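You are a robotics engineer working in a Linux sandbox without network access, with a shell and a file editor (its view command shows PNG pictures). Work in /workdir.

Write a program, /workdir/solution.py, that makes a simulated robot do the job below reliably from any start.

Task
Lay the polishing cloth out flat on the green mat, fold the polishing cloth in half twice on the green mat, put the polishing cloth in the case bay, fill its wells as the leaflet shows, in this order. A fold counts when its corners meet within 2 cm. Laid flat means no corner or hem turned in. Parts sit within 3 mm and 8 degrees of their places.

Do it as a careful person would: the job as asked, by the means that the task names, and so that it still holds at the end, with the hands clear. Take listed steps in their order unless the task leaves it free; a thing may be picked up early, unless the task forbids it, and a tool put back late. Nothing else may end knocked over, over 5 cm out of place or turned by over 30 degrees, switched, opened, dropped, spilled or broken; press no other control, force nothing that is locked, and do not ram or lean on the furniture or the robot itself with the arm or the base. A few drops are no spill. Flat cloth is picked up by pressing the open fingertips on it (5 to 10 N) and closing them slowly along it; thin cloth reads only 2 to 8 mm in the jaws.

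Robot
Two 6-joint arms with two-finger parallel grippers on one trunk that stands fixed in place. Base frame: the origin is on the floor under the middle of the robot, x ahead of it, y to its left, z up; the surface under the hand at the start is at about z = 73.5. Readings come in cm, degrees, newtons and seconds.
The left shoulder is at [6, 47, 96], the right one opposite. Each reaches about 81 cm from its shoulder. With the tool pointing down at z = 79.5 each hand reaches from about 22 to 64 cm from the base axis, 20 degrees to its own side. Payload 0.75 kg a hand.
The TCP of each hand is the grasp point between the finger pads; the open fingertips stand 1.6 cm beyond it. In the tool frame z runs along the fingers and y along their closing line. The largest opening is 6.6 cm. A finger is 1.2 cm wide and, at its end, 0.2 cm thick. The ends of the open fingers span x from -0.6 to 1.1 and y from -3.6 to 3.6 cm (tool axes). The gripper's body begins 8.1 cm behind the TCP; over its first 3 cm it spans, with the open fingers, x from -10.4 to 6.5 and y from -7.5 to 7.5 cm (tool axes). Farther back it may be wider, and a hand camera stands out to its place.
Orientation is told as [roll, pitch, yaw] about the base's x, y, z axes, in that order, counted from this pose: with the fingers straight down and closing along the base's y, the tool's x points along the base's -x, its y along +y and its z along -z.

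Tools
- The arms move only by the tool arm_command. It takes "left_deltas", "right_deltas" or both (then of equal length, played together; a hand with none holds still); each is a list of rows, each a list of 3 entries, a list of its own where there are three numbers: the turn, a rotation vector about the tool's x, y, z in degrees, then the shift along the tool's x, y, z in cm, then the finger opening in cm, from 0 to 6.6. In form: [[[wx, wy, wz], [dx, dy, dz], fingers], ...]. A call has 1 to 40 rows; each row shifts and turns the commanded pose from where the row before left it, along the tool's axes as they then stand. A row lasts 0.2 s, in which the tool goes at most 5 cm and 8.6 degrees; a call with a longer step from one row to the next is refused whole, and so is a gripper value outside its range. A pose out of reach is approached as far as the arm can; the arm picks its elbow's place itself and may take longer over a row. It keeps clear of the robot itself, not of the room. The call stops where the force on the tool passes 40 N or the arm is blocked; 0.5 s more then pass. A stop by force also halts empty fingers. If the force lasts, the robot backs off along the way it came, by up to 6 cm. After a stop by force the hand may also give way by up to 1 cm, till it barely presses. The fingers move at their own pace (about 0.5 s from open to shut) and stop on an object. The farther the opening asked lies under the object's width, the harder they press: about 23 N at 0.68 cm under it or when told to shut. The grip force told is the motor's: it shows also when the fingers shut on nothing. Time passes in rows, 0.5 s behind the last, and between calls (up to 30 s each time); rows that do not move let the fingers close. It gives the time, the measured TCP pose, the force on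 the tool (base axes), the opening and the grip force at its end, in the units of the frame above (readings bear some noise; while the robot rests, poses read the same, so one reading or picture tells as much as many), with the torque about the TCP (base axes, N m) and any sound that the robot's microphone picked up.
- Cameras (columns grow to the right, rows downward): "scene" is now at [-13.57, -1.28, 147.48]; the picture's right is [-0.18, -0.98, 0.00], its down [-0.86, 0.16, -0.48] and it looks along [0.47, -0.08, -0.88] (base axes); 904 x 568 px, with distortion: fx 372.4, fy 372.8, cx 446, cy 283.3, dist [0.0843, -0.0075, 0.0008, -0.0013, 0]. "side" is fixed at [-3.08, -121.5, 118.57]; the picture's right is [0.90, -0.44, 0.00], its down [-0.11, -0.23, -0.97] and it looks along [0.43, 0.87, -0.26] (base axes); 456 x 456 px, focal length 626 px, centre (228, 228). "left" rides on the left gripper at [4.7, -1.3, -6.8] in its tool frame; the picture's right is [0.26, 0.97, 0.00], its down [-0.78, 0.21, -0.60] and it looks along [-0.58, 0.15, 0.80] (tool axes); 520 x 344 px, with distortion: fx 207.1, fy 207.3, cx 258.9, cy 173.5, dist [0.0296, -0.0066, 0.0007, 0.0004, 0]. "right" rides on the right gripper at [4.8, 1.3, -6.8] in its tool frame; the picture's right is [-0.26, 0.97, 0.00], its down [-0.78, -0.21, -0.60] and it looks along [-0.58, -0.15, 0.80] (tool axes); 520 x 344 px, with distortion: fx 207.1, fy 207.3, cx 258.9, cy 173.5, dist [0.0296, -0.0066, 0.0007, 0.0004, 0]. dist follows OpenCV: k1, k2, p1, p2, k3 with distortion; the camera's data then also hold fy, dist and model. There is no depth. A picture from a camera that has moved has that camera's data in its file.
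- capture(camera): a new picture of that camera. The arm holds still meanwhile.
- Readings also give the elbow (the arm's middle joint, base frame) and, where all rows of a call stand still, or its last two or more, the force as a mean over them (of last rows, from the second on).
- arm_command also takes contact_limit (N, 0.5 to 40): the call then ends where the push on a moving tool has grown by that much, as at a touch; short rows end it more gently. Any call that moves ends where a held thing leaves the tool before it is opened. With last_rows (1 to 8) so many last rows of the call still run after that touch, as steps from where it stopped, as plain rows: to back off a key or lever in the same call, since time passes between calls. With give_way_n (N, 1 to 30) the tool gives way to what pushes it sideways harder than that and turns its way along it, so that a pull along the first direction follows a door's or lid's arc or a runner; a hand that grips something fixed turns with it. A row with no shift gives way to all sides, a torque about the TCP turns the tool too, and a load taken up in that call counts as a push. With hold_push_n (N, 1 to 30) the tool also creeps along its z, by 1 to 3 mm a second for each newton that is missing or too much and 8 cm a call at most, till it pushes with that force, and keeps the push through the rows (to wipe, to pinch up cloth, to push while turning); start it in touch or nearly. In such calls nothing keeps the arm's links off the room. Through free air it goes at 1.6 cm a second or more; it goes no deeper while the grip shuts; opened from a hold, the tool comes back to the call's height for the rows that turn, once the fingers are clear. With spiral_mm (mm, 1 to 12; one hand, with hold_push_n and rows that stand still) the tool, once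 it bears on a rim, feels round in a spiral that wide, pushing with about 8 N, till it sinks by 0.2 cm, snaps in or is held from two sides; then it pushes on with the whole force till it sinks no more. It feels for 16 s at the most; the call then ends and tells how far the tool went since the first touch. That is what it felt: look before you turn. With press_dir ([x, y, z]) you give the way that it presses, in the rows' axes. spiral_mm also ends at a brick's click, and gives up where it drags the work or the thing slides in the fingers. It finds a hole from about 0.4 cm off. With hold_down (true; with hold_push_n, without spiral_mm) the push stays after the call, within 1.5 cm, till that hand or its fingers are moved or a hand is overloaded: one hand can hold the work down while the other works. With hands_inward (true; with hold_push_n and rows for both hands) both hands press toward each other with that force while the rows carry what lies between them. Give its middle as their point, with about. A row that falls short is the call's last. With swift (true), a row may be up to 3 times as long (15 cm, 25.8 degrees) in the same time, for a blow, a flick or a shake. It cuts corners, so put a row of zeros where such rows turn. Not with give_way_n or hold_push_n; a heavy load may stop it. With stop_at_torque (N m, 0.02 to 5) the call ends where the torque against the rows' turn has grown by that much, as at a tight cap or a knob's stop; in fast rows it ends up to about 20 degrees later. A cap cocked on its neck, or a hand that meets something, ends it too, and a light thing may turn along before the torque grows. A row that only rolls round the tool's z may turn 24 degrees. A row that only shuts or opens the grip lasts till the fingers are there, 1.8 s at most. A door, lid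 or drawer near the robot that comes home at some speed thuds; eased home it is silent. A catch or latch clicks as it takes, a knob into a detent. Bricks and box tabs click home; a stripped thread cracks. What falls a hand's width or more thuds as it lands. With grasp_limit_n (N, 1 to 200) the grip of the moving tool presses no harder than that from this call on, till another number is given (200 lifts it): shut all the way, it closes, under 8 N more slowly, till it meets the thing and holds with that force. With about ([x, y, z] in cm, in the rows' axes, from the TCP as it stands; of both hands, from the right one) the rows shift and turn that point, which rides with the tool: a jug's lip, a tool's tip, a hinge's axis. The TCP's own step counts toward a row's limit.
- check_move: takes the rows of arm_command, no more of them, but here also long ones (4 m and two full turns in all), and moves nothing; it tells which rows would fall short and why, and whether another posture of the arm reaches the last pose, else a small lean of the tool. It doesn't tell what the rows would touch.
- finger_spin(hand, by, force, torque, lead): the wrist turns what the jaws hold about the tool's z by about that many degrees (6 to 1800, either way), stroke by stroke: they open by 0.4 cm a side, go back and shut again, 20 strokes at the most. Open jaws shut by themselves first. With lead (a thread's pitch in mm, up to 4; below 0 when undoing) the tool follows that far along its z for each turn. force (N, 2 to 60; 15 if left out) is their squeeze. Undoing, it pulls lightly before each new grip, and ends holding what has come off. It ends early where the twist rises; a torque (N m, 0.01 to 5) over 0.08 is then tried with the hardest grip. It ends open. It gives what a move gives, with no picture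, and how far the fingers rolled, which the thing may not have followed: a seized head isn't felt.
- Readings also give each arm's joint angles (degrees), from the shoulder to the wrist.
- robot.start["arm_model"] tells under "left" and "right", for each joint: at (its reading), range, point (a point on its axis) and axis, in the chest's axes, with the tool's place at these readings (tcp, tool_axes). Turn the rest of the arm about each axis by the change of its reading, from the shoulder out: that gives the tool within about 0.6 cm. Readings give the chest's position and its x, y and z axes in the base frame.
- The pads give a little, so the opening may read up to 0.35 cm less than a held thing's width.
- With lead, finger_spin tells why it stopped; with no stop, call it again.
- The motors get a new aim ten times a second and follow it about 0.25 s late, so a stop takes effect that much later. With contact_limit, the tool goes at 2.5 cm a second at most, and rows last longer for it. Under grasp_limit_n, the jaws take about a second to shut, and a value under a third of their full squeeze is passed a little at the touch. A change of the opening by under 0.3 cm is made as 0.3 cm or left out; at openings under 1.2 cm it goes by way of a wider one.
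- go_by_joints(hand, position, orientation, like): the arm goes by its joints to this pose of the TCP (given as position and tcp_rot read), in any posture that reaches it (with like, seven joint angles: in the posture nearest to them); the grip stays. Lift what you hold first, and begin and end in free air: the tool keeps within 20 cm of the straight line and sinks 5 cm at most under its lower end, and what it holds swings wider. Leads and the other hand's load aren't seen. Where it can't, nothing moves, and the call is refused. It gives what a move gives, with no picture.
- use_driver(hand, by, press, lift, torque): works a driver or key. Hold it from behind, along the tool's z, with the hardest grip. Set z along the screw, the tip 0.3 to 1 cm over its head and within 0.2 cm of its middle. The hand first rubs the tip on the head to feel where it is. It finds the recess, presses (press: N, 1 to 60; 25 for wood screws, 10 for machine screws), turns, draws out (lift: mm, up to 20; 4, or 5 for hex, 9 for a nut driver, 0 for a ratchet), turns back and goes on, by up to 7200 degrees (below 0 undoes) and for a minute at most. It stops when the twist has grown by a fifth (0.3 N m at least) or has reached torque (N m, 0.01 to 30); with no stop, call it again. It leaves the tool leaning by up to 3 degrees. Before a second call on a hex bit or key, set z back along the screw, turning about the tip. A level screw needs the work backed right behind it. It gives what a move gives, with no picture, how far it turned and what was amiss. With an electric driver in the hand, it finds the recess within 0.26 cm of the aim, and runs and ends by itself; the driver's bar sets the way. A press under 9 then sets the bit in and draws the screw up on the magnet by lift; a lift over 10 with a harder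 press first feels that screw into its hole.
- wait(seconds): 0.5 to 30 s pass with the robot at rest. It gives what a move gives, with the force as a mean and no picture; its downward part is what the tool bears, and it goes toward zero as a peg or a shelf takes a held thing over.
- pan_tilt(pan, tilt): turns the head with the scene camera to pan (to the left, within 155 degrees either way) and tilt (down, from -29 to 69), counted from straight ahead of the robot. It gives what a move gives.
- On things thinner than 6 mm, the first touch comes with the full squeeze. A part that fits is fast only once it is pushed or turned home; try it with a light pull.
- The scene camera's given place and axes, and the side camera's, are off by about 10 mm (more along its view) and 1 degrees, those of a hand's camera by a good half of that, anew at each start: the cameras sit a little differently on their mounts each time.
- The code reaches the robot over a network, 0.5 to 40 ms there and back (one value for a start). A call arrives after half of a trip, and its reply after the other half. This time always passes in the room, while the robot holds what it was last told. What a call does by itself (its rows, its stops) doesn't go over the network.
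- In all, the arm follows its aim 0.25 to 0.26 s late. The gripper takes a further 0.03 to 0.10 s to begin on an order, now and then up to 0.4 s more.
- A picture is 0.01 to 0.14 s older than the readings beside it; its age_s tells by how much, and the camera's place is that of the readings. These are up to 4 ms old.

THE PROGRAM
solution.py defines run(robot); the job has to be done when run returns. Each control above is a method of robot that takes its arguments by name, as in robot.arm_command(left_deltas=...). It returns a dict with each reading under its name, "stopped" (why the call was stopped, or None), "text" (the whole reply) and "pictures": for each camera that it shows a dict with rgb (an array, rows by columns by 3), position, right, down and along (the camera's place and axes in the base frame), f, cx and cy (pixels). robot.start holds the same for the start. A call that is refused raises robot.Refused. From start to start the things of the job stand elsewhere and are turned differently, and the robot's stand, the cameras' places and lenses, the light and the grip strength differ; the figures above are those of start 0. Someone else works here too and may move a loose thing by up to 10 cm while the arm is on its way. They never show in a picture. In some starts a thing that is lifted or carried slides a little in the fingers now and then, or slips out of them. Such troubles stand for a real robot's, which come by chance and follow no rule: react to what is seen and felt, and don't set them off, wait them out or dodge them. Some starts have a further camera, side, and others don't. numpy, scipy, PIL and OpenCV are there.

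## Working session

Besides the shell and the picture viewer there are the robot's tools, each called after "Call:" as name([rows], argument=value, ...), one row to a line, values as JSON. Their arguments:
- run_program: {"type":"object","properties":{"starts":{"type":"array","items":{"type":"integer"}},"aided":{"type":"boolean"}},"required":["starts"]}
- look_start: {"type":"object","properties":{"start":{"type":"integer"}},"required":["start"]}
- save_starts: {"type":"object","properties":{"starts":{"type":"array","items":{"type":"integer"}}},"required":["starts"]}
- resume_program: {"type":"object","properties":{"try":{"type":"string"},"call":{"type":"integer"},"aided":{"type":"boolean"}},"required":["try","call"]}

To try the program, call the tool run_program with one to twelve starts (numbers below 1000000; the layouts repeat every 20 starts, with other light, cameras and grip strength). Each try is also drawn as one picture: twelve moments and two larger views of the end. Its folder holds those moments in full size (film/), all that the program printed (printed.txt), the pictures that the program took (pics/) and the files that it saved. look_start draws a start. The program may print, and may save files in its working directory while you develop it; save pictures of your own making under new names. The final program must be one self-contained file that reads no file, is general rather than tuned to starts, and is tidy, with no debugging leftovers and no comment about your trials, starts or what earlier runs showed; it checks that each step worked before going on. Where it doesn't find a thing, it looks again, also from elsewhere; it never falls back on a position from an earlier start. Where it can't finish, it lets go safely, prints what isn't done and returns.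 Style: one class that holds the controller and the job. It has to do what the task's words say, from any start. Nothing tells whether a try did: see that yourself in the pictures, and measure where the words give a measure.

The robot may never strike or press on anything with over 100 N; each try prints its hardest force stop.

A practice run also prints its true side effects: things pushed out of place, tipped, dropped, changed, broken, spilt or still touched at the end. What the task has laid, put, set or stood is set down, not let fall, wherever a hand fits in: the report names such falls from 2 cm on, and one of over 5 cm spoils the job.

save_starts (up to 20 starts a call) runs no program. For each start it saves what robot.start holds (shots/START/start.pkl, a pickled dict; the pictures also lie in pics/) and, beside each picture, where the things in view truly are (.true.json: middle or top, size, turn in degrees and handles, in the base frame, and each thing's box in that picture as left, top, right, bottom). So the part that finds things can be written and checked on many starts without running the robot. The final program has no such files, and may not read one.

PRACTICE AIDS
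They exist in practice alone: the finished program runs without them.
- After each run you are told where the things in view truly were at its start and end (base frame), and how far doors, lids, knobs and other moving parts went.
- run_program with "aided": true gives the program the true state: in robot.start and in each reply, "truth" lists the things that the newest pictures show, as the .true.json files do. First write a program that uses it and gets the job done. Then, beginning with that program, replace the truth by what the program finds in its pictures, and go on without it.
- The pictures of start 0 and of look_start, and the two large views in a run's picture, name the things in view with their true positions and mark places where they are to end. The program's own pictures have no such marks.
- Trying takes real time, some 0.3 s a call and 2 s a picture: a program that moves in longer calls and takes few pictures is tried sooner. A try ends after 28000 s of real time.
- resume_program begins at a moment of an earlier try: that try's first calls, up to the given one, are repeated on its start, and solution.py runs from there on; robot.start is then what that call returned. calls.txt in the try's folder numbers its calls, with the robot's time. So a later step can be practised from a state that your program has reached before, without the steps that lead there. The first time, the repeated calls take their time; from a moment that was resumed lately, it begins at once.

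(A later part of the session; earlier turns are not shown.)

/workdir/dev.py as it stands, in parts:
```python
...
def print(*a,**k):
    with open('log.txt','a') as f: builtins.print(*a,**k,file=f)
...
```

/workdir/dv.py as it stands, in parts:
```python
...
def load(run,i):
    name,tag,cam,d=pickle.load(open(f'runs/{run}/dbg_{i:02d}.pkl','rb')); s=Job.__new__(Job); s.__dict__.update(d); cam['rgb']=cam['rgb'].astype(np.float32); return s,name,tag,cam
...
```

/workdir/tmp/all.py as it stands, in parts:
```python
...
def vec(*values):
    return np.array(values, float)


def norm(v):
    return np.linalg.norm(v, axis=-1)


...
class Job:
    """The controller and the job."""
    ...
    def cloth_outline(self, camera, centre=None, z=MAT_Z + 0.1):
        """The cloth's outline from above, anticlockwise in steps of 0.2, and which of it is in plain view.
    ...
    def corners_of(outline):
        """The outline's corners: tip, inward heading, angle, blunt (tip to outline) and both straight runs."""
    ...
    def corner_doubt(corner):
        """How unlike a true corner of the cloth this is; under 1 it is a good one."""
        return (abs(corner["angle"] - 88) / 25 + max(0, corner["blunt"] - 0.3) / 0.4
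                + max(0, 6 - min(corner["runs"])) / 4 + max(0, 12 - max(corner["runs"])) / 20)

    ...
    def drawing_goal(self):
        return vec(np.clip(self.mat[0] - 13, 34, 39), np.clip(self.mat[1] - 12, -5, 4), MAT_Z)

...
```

View /workdir/tmp/m.png

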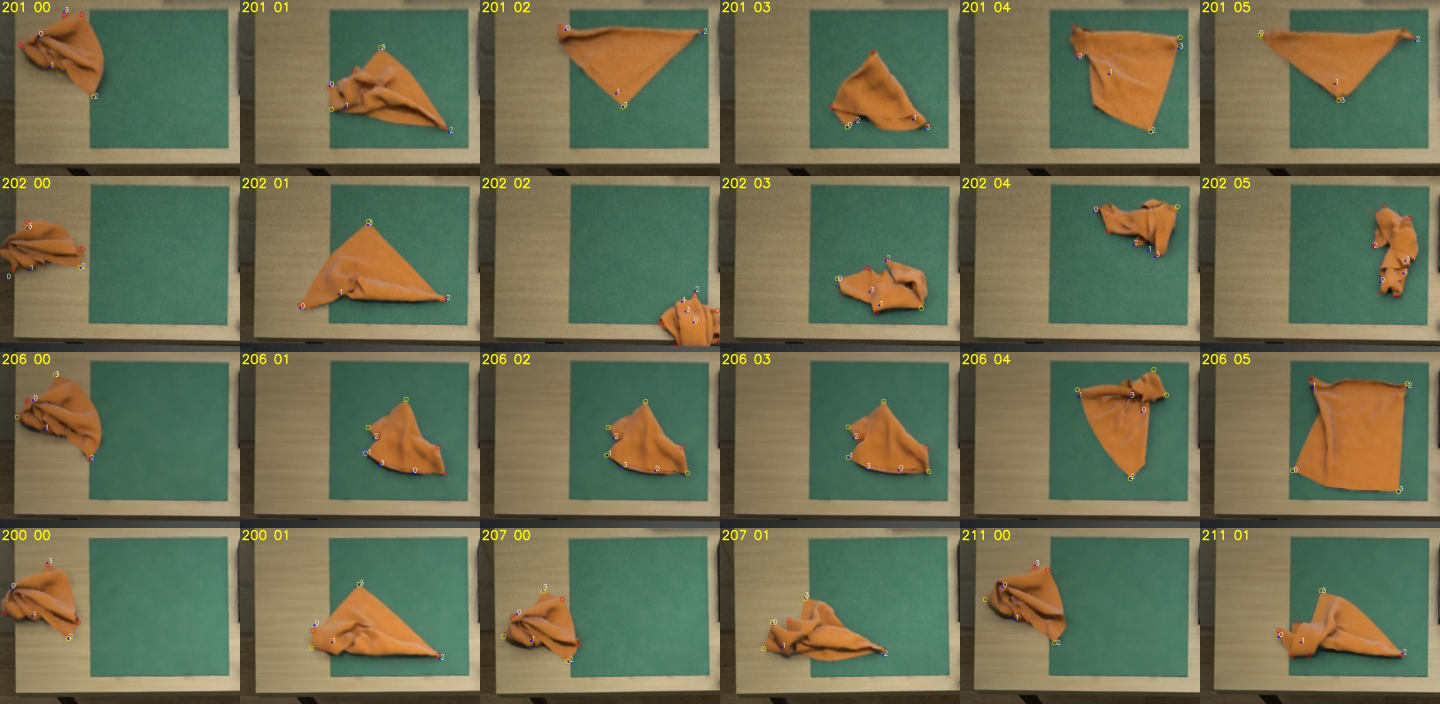

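```bash
cd /workdir; for r in 207 208; do echo == $r; grep -A14 "SNAP 7" runs/080_start$r/log.txt | grep -v "^ \+area\|^R\|strip at\|SNAP" | cut -c1-260; done; echo == 202; grep -A8 "SNAP 1 " runs/080_start202/log.txt | cut -c1-300; for r in 201 206; do grep -A1 "SNAP [01] " runs/080_start$r/log.txt | grep area | cut -c1-250; done; grep -h "hang\|laid" runs/080_start2{00,07,08,09,11}/log.txt | cut -c1-250 | head -16
```

```text
== 207
[250] slid [-1.54  0.11  0.01] t=310.8
[266] pinch t=326.5 | l at [-4.1  3.4  1.5] lag [-0.1 -0.5  1.4] yaw -1 lean 20 F [13.0, -19.0, -5.0] op 0.17 gf 21.8 | r at [-16.3   2.9   2.6] lag [-0.5  0.1  0.4] yaw -1 lean 37 F [4.7, 11.2, -7.7] op 0.19 gf 22.6
[266] square at [-2.02  0.97  0.  ] 30 cost 14 t=326.5
  [267] TEXT right hand out of reach, approached as far as the arm can: row 1 (row 1: the arm would meet the other arm; short by 0.9 cm and 0.0 degrees)
  [268] TEXT right hand out of reach, approached as far as the arm can: row 1 (row 1: the arm would meet the other arm; short by 0.7 cm and 6.0 degrees)
== 208
  [245] TEXT left hand out of reach, approached as far as the arm can: row 2 (row 2: the arm would meet the other arm; short by 0.3 cm and 0.0 degrees)
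  [246] TEXT left hand out of reach, approached as far as the arm can: row 1 (row 1: the arm would meet the other arm; short by 0.4 cm and 0.0 degrees)
  [247] TEXT left hand out of reach, approached as far as the arm can: row 1 (row 1: the arm would meet the other arm; short by 0.4 cm and 0.0 degrees)
  [248] TEXT left hand out of reach, approached as far as the arm can: row 1 (row 1: the arm would meet the other arm; short by 0.4 cm and 0.0 degrees)
  [249] TEXT left hand out of reach, approached as far as the arm can: row 1 (row 1: the arm would meet the other arm; short by 0.3 cm and 0.0 degrees)
  [250] TEXT left hand out of reach, approached as far as the arm can: row 1 (row 1: the arm would meet the other arm; short by 0.4 cm and 0.0 degrees)
  [251] TEXT left hand out of reach, approached as far as the arm can: row 1 (row 1: the arm would meet the other arm; short by 0.4 cm and 0.0 degrees)
  [252] TEXT left hand out of reach, approached as far as the arm can: row 1 (row 1: the arm would meet the other arm; short by 0.3 cm and 0.0 degrees)
  [253] TEXT left hand out of reach, approached as far as the arm can: row 1 (row 1: the arm would meet the other arm; short by 0.3 cm and 0.0 degrees)
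[253] slid [-0.88  0.28 -0.01] t=318.1
[268] pinch t=335.6 | l at [-2.5  0.3  1.7] lag [0.4 0.2 1.1] yaw 1 lean 9 F [-12.8, 14.7, 2.6] op 0.0 gf 2.3 | r at [-13.9   0.3   1.2] lag [-0.4 -0.1  1.7] yaw 2 lean 22 F [-5.3, -11.5, 3.7] op 0.25 gf 14.3
  [269] TEXT the left wrist leant on something, up to 5 N
== 202
[37] SNAP 1 see t=49.9 [[-14.3, 26.2, 0.4], [-10.5, 15.9, 0.1], [-12.1, -12.6, 0.8], [8.0, 8.2, 0.6]] top 76.9 open 0.53
    area 435 sides 22.1 38.7 over 7.7 | [8.8 8.1] y177 a89 b0.3 r23,32 d0.1 | [-13.6  26.4] y-66 a55 b1.1 r4,7 d4.0 | [-12.  -12.2] y74 a18 b3.6 r5,7 d11.7
[52] pinch t=64.9 | l at [7.  8.2 1.5] lag [0.4 0.2 1.1] yaw -2 lean 1 F [13.7, -8.0, -4.8] op 0.08 gf 33.2 | r at [-12.2 -11.3   1.3] lag [0.3 0.2 1.3] yaw 69 lean 1 F [6.4, 11.2, -6.3] op 0.19 gf 33.0
[55] hang 25.7 way -1 t=72.1 | l at [-14.1  11.1  32.9] lag [0.1 0.2 0.1] yaw 45 lean 25 F [2.3, -6.5, 2.2] op 0.06 gf 32.8 | r at [-14.2 -14.9  32.3] lag [ 0.2 -0.3  0.7] yaw 135 lean 24 F [5.8, 11.4, 4.4] op 0.19 gf 33.2
[57] dragged t=80.3 | r at [-12.1 -12.2   0.3] lag [ 0.1  0.2 -0. ] yaw -162 lean 0 F [-7.5, -11.5, 3.1] op 0.18 gf 32.9
[61] SNAP 2 see t=92.0 [[-18.0, -14.5, 0.2], [-12.6, -11.4, 1.9], [-9.8, -14.9, 0.6], [-15.2, -12.4, 0.1]] top 77.7 open 0.19
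    area 155 sides 13.8 15.2 over 5.5 | [-14.9 -20.9] y127 a117 b0.3 r6,9 d1.3 | [-24.  -10.1] y-34 a121 b0.1 r10,5 d1.7 | [-23.3 -21.7] y52 a106 b0.6 r5,6 d2.0 | [-10.8 -14.9] y168 a99 b0.2 r1,4 d2.1
R lay a155 nrfl [3.5 8.2 4.7 3.3] diag [6.  6.5] z [0.1 0.2 0.6 1.9] top 4.0 #2
[61] draw out [-14.88 -20.88   0.1 ] t=92.0
    area 277 sides 17.5 23.1 over 17.7 | [-4.9 17.4] y17 a81 b0.2 r9,8 d0.4 | [17.  20.4] y152 a124 b0.2 r5,12 d1.6 | [ 8.9 36.9] y-101 a98 b0.7 r6,8 d1.7 | [16.9 25.1] y-153 a133 b0.2 r4,5 d2.6
    area 361 sides 18.5 32.4 over -0.1 | [8.1 4.9] y-174 a98 b0.4 r8,11 d0.7 | [-8.2 17.9] y-48 a108 b0.1 r32,7 d0.8 | [-2.5 18.5] y-116 a116 b0.2 r7,9 d1.3 | [-13.3 -12.5] y47 a45 b1.1 r6,5 d4.2
    area 264 sides 16.2 23.0 over 19.1 | [ 3.6 37.7] y-83 a96 b0.2 r5,7 d0.7 | [14.8 27.4] y-157 a93 b0.4 r5,7 d0.8 | [-7.8 18.5] y1 a76 b0.8 r6,6 d2.1 | [ 7.9 34.9] y-140 a143 b0.2 r6,7 d2.5
    area 243 sides 16.6 21.8 over -6.2 | [0.9 8.2] y-102 a95 b0.3 r4,14 d0.7 | [ 8.3 -1.9] y167 a81 b0.5 r14,15 d0.8 | [-6.1  8.9] y-82 a89 b0.5 r8,5 d1.1 | [-11.6 -12.4] y50 a73 b0.6 r8,18 d1.3
[61] hang 28.3 way -1 t=78.5 | l at [-15.   14.2  33. ] lag [ 1.   1.8 -0. ] yaw 43 lean 26 F [5.6, -14.9, 3.0] op 0.16 gf 28.2 | r at [-15.1 -14.4  32.5] lag [ 1.1 -1.6  0.5] yaw 136 lean 25 F [6.9, 19.2, 4.0] op 0.22 gf 30.3
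[63] laid t=87.3 | l at [10.9 13.8  0.4] lag [0.6 0.8 0. ] yaw 45 lean 11 F [-18.6, 6.9, 4.0] op 0.16 gf 28.3 | r at [ 10.9 -14.    0.4] lag [ 0.6 -0.6  0. ] yaw 135 lean 27 F [-16.6, -10.6, 5.0] op 0.2 gf 31.5
[60] hang 26.2 way -1 t=75.7 | l at [-15.1  15.8  32.7] lag [1.1 1.5 0.3] yaw 44 lean 25 F [7.9, -19.1, 2.8] op 0.18 gf 22.0 | r at [-14.9 -10.6  32.7] lag [ 0.9 -1.7  0.3] yaw 136 lean 25 F [7.4, 19.1, 3.1] op 0.22 gf 22.1
[62] laid t=84.4 | l at [10.8 14.8  0.4] lag [ 0.7  1.1 -0. ] yaw 45 lean 26 F [4.6, -6.2, 2.4] op 0.17 gf 21.7 | r at [ 11.  -10.5   0.4] lag [ 0.5 -0.5 -0. ] yaw 135 lean 17 F [-18.4, -10.4, 4.0] op 0.2 gf 21.8
[229] laid t=285.3 | l at [-17.4  17.1   1.2] lag [-0.4 -0.1 -0.2] yaw -90 lean 2 F [-4.4, 5.4, 2.6] op 0.27 gf 7.5 | r at [-17.4 -10.8   2.5] lag [-0.4 -0.2 -1.5] yaw 91 lean 1 F [-5.2, -6.2, 2.2] op 0.28 gf 3.0
[59] hang 27.2 way -1 t=76.3 | l at [-15.   15.7  33. ] lag [ 1.   1.7 -0. ] yaw 44 lean 26 F [5.3, -20.2, 3.8] op 0.19 gf 23.6 | r at [-14.9 -11.8  32.6] lag [ 0.9 -1.5  0.4] yaw 136 lean 25 F [6.5, 20.3, 2.9] op 0.23 gf 23.5
[61] laid t=85.1 | l at [10.8 15.3  0.4] lag [0.7 0.7 0. ] yaw 45 lean 5 F [-17.8, 9.3, 4.4] op 0.19 gf 23.3 | r at [ 11.4 -11.7   0.1] lag [ 0.1 -0.2  0.3] yaw 135 lean 15 F [9.2, 9.8, 1.5] op 0.21 gf 23.3
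[225] laid t=282.9 | l at [-16.6  12.4   1.1] lag [-0.2 -0.3 -0.1] yaw -90 lean 3 F [-4.5, 7.1, 2.5] op 0.29 gf 3.7 | r at [-15.8 -12.3   0.6] lag [-1.   0.2  0.4] yaw 90 lean 4 F [-4.1, -8.6, 3.7] op 0.23 gf 19.7
[62] hang 28.4 way -1 t=77.7 | l at [-15.   16.8  33.1] lag [ 1.   1.7 -0.1] yaw 43 lean 26 F [4.4, -15.9, 3.5] op 0.1 gf 23.6 | r at [-15.2 -11.8  32.5] lag [ 1.2 -1.7  0.5] yaw 136 lean 25 F [7.0, 22.7, 4.0] op 0.2 gf 27.4
[64] laid t=86.4 | l at [11.  16.2  0.4] lag [ 0.5  0.9 -0. ] yaw 45 lean 1 F [-16.4, 6.7, 3.3] op 0.07 gf 22.6 | r at [ 11.1 -11.4   0. ] lag [ 0.4 -0.6  0.4] yaw 136 lean 23 F [9.2, 10.2, 1.3] op 0.2 gf 27.4
[236] laid t=288.2 | l at [-15.5  15.6   1.4] lag [ 0.1  0.3 -0.4] yaw -90 lean 1 F [-4.8, 4.0, 3.1] op 0.27 gf 2.7 | r at [-15.1 -11.9   1.2] lag [-0.3 -0.  -0.2] yaw 91 lean 1 F [-4.6, -6.6, 2.1] op 0.27 gf 4.9
[62] hang 26.7 way -1 t=79.7 | l at [-14.9  11.3  32.9] lag [0.9 1.8 0.1] yaw 43 lean 25 F [5.9, -14.7, 2.0] op 0.07 gf 33.2 | r at [-15.  -15.7  32.4] lag [ 1.  -1.5  0.6] yaw 136 lean 25 F [7.4, 20.5, 4.1] op 0.21 gf 33.5
[64] laid t=88.5 | l at [10.9 10.9  0.3] lag [0.6 0.8 0.1] yaw 45 lean 11 F [-16.5, 6.3, 3.0] op 0.09 gf 32.9 | r at [ 10.7 -14.8   0.5] lag [ 0.8 -1.  -0.1] yaw 135 lean 35 F [-11.9, -7.8, 6.3] op 0.2 gf 32.9
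[170] laid t=223.4 | l at [-16.7  10.7   1.3] lag [-0.1  0.1 -0.3] yaw -90 lean 1 F [-4.7, 6.0, 2.6] op 0.21 gf 33.3 | r at [-16.7 -17.1   1.1] lag [-0.1  0.3 -0.1] yaw 91 lean 0 F [-6.4, -9.4, 2.1] op 0.29 gf 3.9
```

```bash
cd /workdir; for r in 044 047 049 056 060; do echo "=== $r"; sed -n '4,$p' runs/${r}_start0/solution.py | cut -c1-210 | head -34; done | head -150
```

```text
=== 044
def run(robot):
    s=Dev.restore(robot,'023_start0',10); v=variant()
    o,cs,A=s.see_cloth(); T=lambda x,y:near(cs,s.on_mat(x,y))['tip']
    a,b=T(-11,15),T(-11,-15); inward=np.cross(unit(a-b),UP); along=unit(a-b)
    if v==0:
        h='left'; p=at_height(a-along*2.5+inward*1.0,MAT_Z+0.2)
        pinch(s,{h:level_spot(s,h,p,heading(inward),(0,),0)},4.0)
        s.move(h,p+UP*1.5+along*14+inward*2,step=1.5); s.let_go(h)
        o,cs,A=s.see_cloth(); c=s.corners()
        k=c[[0,3]].mean(0); al=unit(at_height(c[0]-c[1],0)); inw=np.cross(UP,al)
        q=at_height(k-al*4+inw*1.2,TABLE_Z+0.2); print('spot',q-s.mat)
        pinch(s,{h:level_spot(s,h,q,heading(-inw),(0,),0)},4.6); s.shot(h,'up2')
        s.move(h,q+UP*7,step=1.5,rest=1); s.trace('up',[h]); s.shot(h,'up7',half=90); s.snap('up')
        return
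    d=(0,1.2,1.8)[v]; h='left'
    c=s.corners(); hem=(c[0]+c[1])/2
    S=lambda p:level_spot(s,h,at_height(p,MAT_Z+0.3),heading(inward),(0,),14)
    slide(s,h,*S(hem-inward*2),-inward*d); s.snap('slid')
    s.move(h,hem+UP*3.5,rest=1); s.shot(h,'slid',hem,80)
    pts,pl=s.cloth_outline(s.look(h),hem); m=pl&(np.abs((pts-hem)@along)<3)&(np.abs((pts-hem)@inward)<2); e=np.median((pts[m]-hem)@inward); print('edge',e,m.sum())
    q=hem+inward*(e-0.05)
    s.touch_down({h:S(q)}); s.trace('pressed',[h]); s.shot(h,'pressed',half=90)
    s.grip({h:[0,0]}); s.shot(h,'closed'); s.move(h,q+UP*3,S(q)[1],0,step=1,rest=1); s.trace('up',[h]); s.shot(h,'up',half=90); s.snap('L')
    p=at_height((a+b)/2+inward*1.7,MAT_Z+0.3)
    pts,pl=s.cloth_outline(s.look('scene')); m=(np.abs((pts-p)@along)<3)&(np.abs((pts-p)@inward)<4); print('fold edge',np.median((pts[m]-p)@inward),m.sum())
    p=p+inward*(np.median((pts[m]-p)@inward)+0.9)
    pinch(s,{'right':level_spot(s,'right',p,heading(inward),(180,),20)},4.6); s.snap('both')
    st={k:s.station(k) for k in HANDS}; g=s.hand_gap(); c=at_height(s.pose('left')[0]+s.pose('right')[0],0)/2
    H=lambda dy,z,span:{k:(at_height(c+inward*SIDE[k]*span/2+along*dy,MAT_Z+z),st[k][1],st[k][2]) for k in HANDS}
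    s.carry([H(0,17,g)],1.5); span=taut(s,lambda sp:H(0,17,sp),g,3,1.4); print('gap',g,'span',span)
    s.snap('hung'); view(s,'side','hung',at_height(c,MAT_Z+9),12); view(s,'scene','hung',at_height(c,MAT_Z+9),12)
    s.carry([H(5,16.5,span)],1); s.robot.wait(seconds=1)
    print(s.carry([H(5,15.5,span),H(-4,8,span),H(-10,3.5,span),H(-13,1.3,span)],3))
    s.trace('laid',HANDS); s.let_go(*HANDS)
=== 047
def run(robot):
    s=Dev.restore(robot,'015_start0',5)
    o,cs,A=s.see_cloth(); T=lambda x,y:near(cs,s.on_mat(x,y))['tip']; c=s.corners()
    tm={'left':(c[0]+c[3])/2,'right':(c[1]+c[2])/2}
    m={h:(T(-15,15*SIDE[h])+T(15,15*SIDE[h]))/2 for h in HANDS}; ac=unit(m['left']-m['right']); inw={h:-ac*SIDE[h] for h in HANDS}
    s.approach({h:(m[h]+UP*14,s.leaning(h,m[h]+UP*14,heading(inw[h]))) for h in HANDS},OPEN)
    for h in HANDS:
        e=s.edge_middle(s.look_placed(h),m[h],inw[h]); print(h,'head',m[h]-tm[h],'hand',e-tm[h]); m[h]=e
    sp={h:s.level_spot(h,m[h]+inw[h]*1.0,heading(inw[h])) for h in HANDS}
    s.approach({h:(p+UP*4,R) for h,(p,R) in sp.items()},4.8); td(s,sp)
    s.grip({h:[0,0] for h in sp}); s.play(s.route([{h:(p+UP*2,R,0) for h,(p,R) in sp.items()}],0.8)); s.trace('pinch',sp)
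    s.grip_turn={h:0 for h in HANDS}
    c=(m['left']+m['right'])/2; g=s.hand_gap(); H=s.ridge_stations
    s.carry([H(c,heading(ac),g,8),H(c,heading(ac),g,17)],1.5)
    psi=0; n=toward(psi+90); Q=vec(s.mat[0]-2.5,12.5,0)
    print(s.carry([H(Q-n*13,45,g,17,20),H(Q-n*13,psi,g,17,20)],2))
    span=taut(s,lambda sp:H(Q-n*13,psi,sp,16.5,20),g); print('gap',g,'span',span); s.trace('taut',HANDS); s.snap('hung')
    print(s.carry([H(Q-n*19,psi,span,15.5,20),H(Q-n*10,psi,span,8,20),H(Q-n*4,psi,span,3,10),H(Q,psi,span,1,0)],3.5))
    s.trace('laid',HANDS); s.snap('laid')
    s.let_go(*HANDS)
    s.see_cloth(); c=s.corners(); print('off',c[0]-c[3],c[1]-c[2])
=== 049
def run(robot):
    s=Dev.restore(robot,'015_start0',5); v=variant()
    o,cs,A=s.see_cloth(); T=lambda x,y:near(cs,s.on_mat(x,y))['tip']; c=s.corners()
    tm={'left':(c[0]+c[3])/2,'right':(c[1]+c[2])/2}
    m={h:(T(-15,15*SIDE[h])+T(15,15*SIDE[h]))/2 for h in HANDS}; ac=unit(m['left']-m['right']); inw={h:-ac*SIDE[h] for h in HANDS}
    s.approach({h:(m[h]+UP*14,s.leaning(h,m[h]+UP*14,heading(inw[h]))) for h in HANDS},OPEN)
    for h in HANDS:
        e=s.edge_middle(s.look_placed(h),m[h],inw[h]); m[h]=e
    def rep(tag):
        c=truth(s); out=[]
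        for h,(i,j) in (('left',(0,3)),('right',(1,2))):
            p=s.pose(h)[0]; out.append(f"| {h[0]} x {p[0]-s.mat[0]:.2f} z {p[2]-MAT_Z:.2f} near {c[i][0]-s.mat[0]:.1f} far {c[j][0]-s.mat[0]:.1f} d {norm(c[i]-p):.2f} {norm(c[j]-p):.2f} roll {roll(s,h):.1f} Fz 
        print(tag,*out)
    sp={h:s.level_spot(h,m[h]+inw[h]*1.0,heading(inw[h])) for h in HANDS}
    op=(4.8,4.8,3.2)[v]
    s.approach({h:(p+UP*4,R) for h,(p,R) in sp.items()},op); td(s,sp,False); rep('pressed')
    if v>0:
        s.play(s.route([{h:(s.aim(h)[0]-UP*0.8,s.aim(h)[1],None) for h in HANDS}],0.4)); rep('harder')
    for o in np.arange(op-0.8,0.5,-0.8):
        s.grip({h:[o,o] for h in sp}); rep(f'{o:.1f}')
    s.grip({h:[0,0] for h in sp}); rep('shut')
    s.play(s.route([{h:(p+UP*2,R,0) for h,(p,R) in sp.items()}],0.8)); rep('up')
    s.grip_turn={h:0 for h in HANDS}
    c=(m['left']+m['right'])/2; g=s.hand_gap(); H=s.ridge_stations
    s.carry([H(c,heading(ac),g,8)],1.5); rep('8'); s.carry([H(c,heading(ac),g,17)],1.5); rep('17')
    s.snap('hung')
=== 056
def run(robot):
    s=Dev.restore(robot,'054_start0',13); v=variant(); h='right'
    o,cs,A=s.see_cloth(); ctr=at_height(o.mean(0),MAT_Z); T=lambda x,y:near(cs,ctr+vec(x,y,0))['tip']
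    a,b=T(-7,7),T(-7,-7); along=unit(a-b); inw=np.cross(along,UP); m=(a+b)/2; yaw=heading(along)
    s.approach({h:(m+UP*7,tool_axes(yaw))},5.6)
    m=edge_at(s,s.look_placed(h),m,along,inw); p,R=s.level_spot(h,m+inw*1.4,yaw)
    s.approach({h:(p+UP*4.5,R)},5.6); td(s,{h:(p+UP*0.15,R)},False); s.trace('pressed',[h]); s.shot(h,'pressed',half=110)
    s.grip({h:[0,0]}); s.move(h,p+UP*2.5,R,0,step=0.8,rest=1); s.trace('up',[h]); s.shot(h,'up',half=110); s.snap('up'); spread(s)
    bay=s.on_mat(5.5,-31); Z=lambda q,z:at_height(q,MAT_Z+z)
    if v==0:
        s.carry([{h:(Z(p+inw*3,10),yaw,0)},{h:(Z(p+inw*7,17),yaw,0)}],2); s.snap('hung'); view(s,'side','hung',Z(p+inw*7,9),12); spread(s)
        Q=bay-vec(6.5,0,0); n=vec(-1,0,0)
        print(s.carry([{h:(Z(s.on_mat(3,-10),20),90,20)},{h:(Z(Q-n*17,19),90,20)}],2)); s.robot.wait(seconds=1)
        print(s.carry([{h:(Z(Q-n*17,13),90,20)},{h:(Z(Q-n*11,8),90,20)},{h:(Z(Q-n*5,4),90,20)},{h:(Z(Q,1.5),90,10)}],2))
    else:
        c1=s.on_mat(4,-6); st=[]
        for f in np.linspace(0,1,7)[1:]:
            st.append({h:(Z(ctr+(c1-ctr)*f-toward(heading(inw)*(1-f)+90*f)*norm(p-ctr),2.0),yaw*(1-f)+180*f,0)})
        print(s.carry(st,1.5)); s.snap('turned'); spread(s); view(s,'side','turned',c1,12)
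        Q=bay-vec(0,6.5,0)
        print(s.carry([{h:(Z(s.on_mat(5.5,-18),4.5),180,0)},{h:(Z(Q+vec(0,5,0),4.5),180,0)},{h:(Z(Q,1.8),180,0)}],1.5))
    s.trace('laid',[h]); s.snap('laid'); view(s,'side','laid',bay,12)
    s.grip({h:[1.5,3,3]}); s.move(h,s.aim(h)[0]+UP*7,step=1.5)
    s.park(); s.snap('end'); spread(s); view(s,'side','end',bay,12); view(s,'scene','end',bay,14)
=== 060
def run(robot):
    s=Dev.restore(robot,'054_start0',13); v=variant(); h='right'
    o,cs,A=s.see_cloth(); ctr=at_height(o.mean(0),MAT_Z); T=lambda x,y:near(cs,ctr+vec(x,y,0))['tip']
    a,b=T(-7,7),T(-7,-7); along=unit(a-b); inw=np.cross(along,UP); m=(a+b)/2; yaw=heading(along)
    s.approach({h:(m+UP*7,tool_axes(yaw))},5.6)
    m=edge_at(s,s.look_placed(h),m,along,inw)
    op,tilt,push,gap={0:(3.2,0,1.6,0.7),1:(2.6,0,0,0.6),2:(3.6,None,0,0),3:(4.0,33,2.2,0.7)}[v]
    if tilt is None: p,R=s.level_spot(h,m+inw*0.8,heading(inw))
    else:
        R=turn(np.cross(inw,UP)*tilt)@tool_axes(yaw); t=np.radians(tilt)
        p=at_height(m+inw*(op/2*np.cos(t)-gap),MAT_Z+0.15+op/2*np.sin(t))
    print(v,R[:,2],inw)
    s.approach({h:(p+UP*4.5,R)},op); td(s,{h:(p,R)},False); s.trace('pressed',[h]); s.shot(h,'pressed',half=110); view(s,'side','pressed',m,6)
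    if push:
        p0=s.pose(h)[0]
        for i in range(8):
            left=push-(s.pose(h)[0]-p0)@inw
            if left<0.2: break
            s.move(h,s.aim(h)[0]+inw*min(1,max(left,0.4)),step=0.5)
        s.trace('pushed',[h]); s.shot(h,'pushed',half=110)
        p=s.pose(h)[0]; s.move(h,at_height(p,s.aim(h)[0][2]))
    s.grip({h:[0,0]}); s.move(h,at_height(p,MAT_Z+3),R,0,step=0.8,rest=1); s.trace('up',[h]); s.shot(h,'up',half=110); view(s,'side','up',m,6); s.snap('up'); spread(s)
    s.move(h,at_height(p-inw*7,MAT_Z+4.5),tool_axes(yaw_of(R)),step=1); s.move(h,at_height(p-inw*9,MAT_Z+1.5),step=1)
    s.grip({h:[1.5,3,3]}); s.move(h,s.aim(h)[0]+UP*7,step=1.5)
    s.park(); s.snap('end'); spread(s); view(s,'side','end',m-inw*3,12)
```

```bash
cd /workdir; sed -n '4,$p' runs/040_start0/solution.py | cut -c1-200 | head -26; echo; sed -n '4,$p' runs/039_start0/solution.py | cut -c1-200 | grep -n "v==\|\[v\]"; sed -n '4,$p' runs/036_start0/solution.py | cut -c1-200; for r in 035 036 037 038 039 040 041; do echo $r; grep -h SNAP runs/${r}_start0/log.txt | cut -c1-170 | head -3; done
```

```text
def run(robot):
    s=Dev.restore(robot,'023_start0',10); h='right'; v=variant()
    op,z,d,ins=((4.6,1.2,6.5,1.0),(4.6,2.5,6,0.7))[v]
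    o,cs,A=s.see_cloth(); T=lambda x,y:near(cs,s.on_mat(x,y))['tip']
    a,b=T(-11,15),T(-11,-15); inward=np.cross(unit(a-b),UP); along=unit(a-b)
    e=o[norm(o-(a+b)/2).argmin()]
    p=at_height(e+inward*ins,MAT_Z+0.3)
    pinch(s,{h:level_spot(s,h,p,heading(inward),(180,),20)},op)
    R=s.aim(h)[1]; s.shot(h,'R')
    for f in np.linspace(0.2,1,5): s.steer({h:(p-inward*d*f+UP*z,R)})
    s.trace('drag',[h]); s.snap('dragged'); c=s.corners()
    mid=at_height(c.mean(0),MAT_Z+0.9); q=s.pose(h)[0]; q=mid+inward*((q-mid)@inward+12.7)
    S=level_spot(s,'left',q,heading(inward),(0,),14); print('hem spot',q-s.mat,lean_of(S[1]))
    s.approach({'left':(q+UP*12+along*10,S[1])},OPEN); s.play(s.route([{'left':(q+UP*7,S[1],None)}],3)); s.shot('left','over',q+UP*2,100)
    for dz in (4,3,2,1.2,0.6,0.2,0): s.steer({'left':(q+UP*dz,S[1])})
    s.trace('low',['left']); s.shot('left','low',half=110)
    s.grip({'left':[0,0]}); s.trace('closed',['left']); s.shot('left','closed',half=110); s.snap('both')
    st={k:s.station(k) for k in HANDS}; g=s.hand_gap(); c=at_height(s.pose('left')[0]+s.pose('right')[0],0)/2
    H=lambda dy,z,span:{k:(at_height(c+inward*SIDE[k]*span/2+along*dy,MAT_Z+z),st[k][1],st[k][2]) for k in HANDS}
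    s.carry([H(0,17,g)],1.5); span=taut(s,lambda sp:H(0,17,sp),g,4,1.6); print('gap',g,'span',span)
    s.snap('hung'); view(s,'side','hung',at_height(c,MAT_Z+11),12); view(s,'scene','hung',at_height(c,MAT_Z+11),12)
    s.carry([H(9,16.5,span)],1); s.robot.wait(seconds=1)
    print(s.carry([H(9,14.5,span),H(1,7.5,span),H(-5,3.2,span),H(-8,1.3,span)],3))
    s.trace('laid',HANDS); s.let_go(*HANDS)
    s.play(s.route([{k:(s.aim(k)[0]+vec(0,5*(SIDE[k]+1),10),s.aim(k)[1],None) for k in HANDS}],3))
    s.see_cloth(); spread(s)

3:    op,z,d=((5.0,3,5.5),(6.4,5,7))[v]
def run(robot):
    s=Dev.restore(robot,'033_start0',9); v=variant(); h='left'
    c=s.corners(); a,b=(c[0]+c[3])/2,(c[1]+c[2])/2; inward=np.cross(UP,unit(at_height(a-b,0)))
    inset,extra,lean=((0.9,1.3,24),(0.0,0.8,24))[v]
    p=at_height(a+(b-a)*0.4+inward*inset,MAT_Z+0.3); R=tool_axes(heading(-inward),lean)
    s.approach({h:(p+UP*14,R)},OPEN); refit(s,h)
    s.approach({h:(p+UP*4,R)},5); s.touch_down({h:(p,R)}); s.trace('pressed',[h])
    s.move(h,s.aim(h)[0]-UP*extra,step=0.4); s.trace('harder',[h]); s.shot(h,'pressed',half=90)
    s.grip({h:[2.5,2.5]}); s.shot(h,'half',half=90)
    s.grip({h:[0,0]}); s.trace('closed',[h]); s.shot(h,'closed',half=90)
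    s.move(h,p+UP*3,R,0,step=0.8,rest=2); s.trace('up',[h]); s.shot(h,'up',half=90)
    s.move(h,p+UP*8,R,0,step=1,rest=1); s.shot(h,'up',half=130); view(s,'side','up',p+UP*4,12); s.snap('up')
035
[173] SNAP 10 up t=231.7 [[9.7, 10.2, 0.3], [-4.8, -15.4, 0.3], [0.7, -13.5, 0.6], [8.8, 4.6, 0.5]] top 81.2 open 0.5
036
[173] SNAP 10 up t=227.8 [[7.3, 9.6, 0.6], [-7.1, -15.9, 0.4], [-2.1, -15.0, 0.6], [5.5, 1.7, 0.1]] top 81.6 open 0.49
037
[156] SNAP 11 see t=209.2 [[3.1, 13.8, 0.4], [4.1, -15.4, 0.1], [4.2, -15.9, 0.8], [2.8, 13.3, 1.1]] top 74.8 open 0.51
[172] SNAP 12 d t=233.9 [[0.9, 13.4, 0.6], [3.5, -15.5, 0.1], [3.3, -16.3, 0.6], [0.1, 12.4, 0.9]] top 76.3 open 0.45
[175] SNAP 13 d t=235.4 [[0.4, 13.0, 0.6], [3.5, -15.4, 0.1], [3.3, -15.9, 0.6], [-0.5, 11.9, 0.9]] top 76.5 open 0.45
038
[156] SNAP 11 see t=209.2 [[3.1, 13.8, 0.4], [4.1, -15.4, 0.1], [4.2, -15.9, 0.8], [2.8, 13.3, 1.1]] top 74.8 open 0.51
[175] SNAP 12 dragged t=234.4 [[2.9, 13.8, 0.5], [4.1, -15.4, 0.1], [4.2, -15.9, 0.8], [2.5, 13.2, 1.1]] top 74.8 open 0.51
[191] SNAP 13 both t=249.8 [[2.9, 13.8, 0.5], [4.1, -15.4, 0.3], [3.8, -13.7, 0.8], [2.7, 11.6, 0.9]] top 77.3 open 0.45
039
[156] SNAP 11 see t=209.2 [[3.1, 13.8, 0.4], [4.1, -15.4, 0.1], [4.2, -15.9, 0.8], [2.8, 13.3, 1.1]] top 74.8 open 0.51
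[176] SNAP 12 dragged t=236.9 [[-2.8, 8.6, 0.5], [-0.2, -11.4, 0.3], [-0.6, -11.2, 0.8], [-3.4, 8.0, 1.1]] top 79.7 open 0.4
[192] SNAP 13 both t=253.0 [[-2.3, 7.2, 0.1], [0.2, -7.9, 0.4], [0.7, -6.1, 0.4], [-2.0, 4.3, 1.5]] top 83.3 open 0.34
040
[156] SNAP 11 see t=209.2 [[3.1, 13.8, 0.4], [4.1, -15.4, 0.1], [4.2, -15.9, 0.8], [2.8, 13.3, 1.1]] top 74.8 open 0.51
[175] SNAP 12 dragged t=230.7 [[-1.3, 9.6, 0.7], [0.5, -12.1, 0.2], [0.3, -12.5, 0.8], [-2.3, 8.7, 1.0]] top 78.2 open 0.42
[189] SNAP 13 both t=243.4 [[-0.9, 8.2, 0.6], [0.4, -12.0, 0.2], [0.2, -12.2, 0.8], [-2.1, 7.8, 1.0]] top 78.1 open 0.42
041
[156] SNAP 11 see t=209.2 [[3.1, 13.8, 0.4], [4.1, -15.4, 0.1], [4.2, -15.9, 0.8], [2.8, 13.3, 1.1]] top 74.8 open 0.51
[174] SNAP 12 dragged t=230.1 [[-1.2, 9.8, 0.7], [0.4, -12.4, 0.3], [0.2, -12.7, 0.9], [-2.2, 9.0, 1.0]] top 78.3 open 0.42
[188] SNAP 13 both t=242.5 [[-0.6, 7.4, 0.6], [0.3, -12.3, 0.3], [0.1, -12.7, 0.9], [-1.6, 7.7, 1.2]] top 78.2 open 0.41
```

```bash
cd /workdir; grep -h " down t" runs/080_start2{00,08,09}/log.txt | grep -o "op [0-9.]* gf [0-9.]*" | sort | uniq -c | sort -rn | awk '{printf "%s/%s ", $3,$5}'; echo; grep -h "hang" runs/07[79]*/log.txt runs/080*/log.txt | grep -o "op [0-9.]*" | sort | uniq -c | awk '{printf "%s:%s ", $3,$1}'; echo; cat > tmp/c0.py <<'EOF'
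import glob,pickle,numpy as np
from dev import *
from builtins import print
seen=set()
for f in sorted(glob.glob('runs/0[6-8]*/snap_00.pkl')):
    run=f.split('/')[1]; tag,cam,mat,axes,c,t=pickle.load(open(f,'rb'))
    if c is None or tag!='see' or t['lies_open']>0.4: continue
    s=Job.__new__(Job); s.mat=mat; s.mat_axes=axes; cam['rgb']=cam['rgb'].astype(np.float32)
    o=s.cloth_outline(cam); cs=s.corners_of(o); goal=s.drawing_goal()
    k=min(cs,key=lambda k:min(s.corner_doubt(k),4)/2+(k['tip']@vec(1,0.8,0))/3)
    print(run.split('start')[1],'%.1f d%.1f y%.0f'%(norm((k['tip']-c[2])[:2]),s.corner_doubt(k),k['yaw']),end=' | ')
EOF
python3 - < tmp/c0.py
```

```text
0.0/21.3 0.0/21.1 0.0/18.0 0.0/24.6 0.0/24.4 0.0/24.2 0.0/24.0 0.0/23.9 0.0/23.2 0.0/22.8 0.0/21.2 0.0/20.7 0.0/20.6 0.0/19.4 0.0/18.7 0.0/18.2 0.0/17.9 0.0/17.8 0.0/16.9 0.0/16.6 0.0/16.3 
0.0:2 0.04:1 0.06:1 0.07:3 0.08:2 0.09:4 0.1:3 0.11:4 0.12:8 0.13:9 0.14:2 0.15:11 0.16:22 0.17:4 0.18:21 0.19:9 0.2:23 0.21:6 0.22:20 0.23:16 0.24:9 0.25:4 0.26:3 0.27:2 0.28:4 0.29:2 0.3:1 0.31:4 0.33:1 0.35:1 0.36:1 0.38:1 0.44:1 1.09:1 
0 0.1 d0.3 y11 | 14 0.4 d0.9 y-0 | 7 0.8 d0.7 y6 | 101 0.4 d0.5 y16 | 102 0.2 d0.2 y39 | 103 0.6 d1.3 y29 | 104 0.2 d0.9 y55 | 105 0.1 d0.3 y32 | 108 0.3 d0.7 y16 | 101 0.5 d0.4 y16 | 103 0.5 d1.5 y29 | 104 0.2 d0.9 y55 | 105 0.0 d0.2 y31 | 106 0.1 d1.5 y2 | 108 0.3 d0.7 y16 | 110 0.1 d0.5 y31 | 114 0.4 d0.8 y0 | 101 0.5 d0.4 y16 | 103 0.5 d1.5 y29 | 104 0.2 d0.9 y55 | 105 0.3 d0.5 y31 | 108 0.3 d0.8 y16 | 114 0.4 d0.9 y0 | 200 0.1 d0.2 y10 | 201 0.4 d0.5 y17 | 202 0.4 d0.2 y37 | 206 0.0 d2.1 y1 | 207 0.4 d0.6 y8 | 208 0.1 d0.7 y15 | 209 0.7 d0.3 y19 | 211 0.6 d0.3 y7 | 
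```

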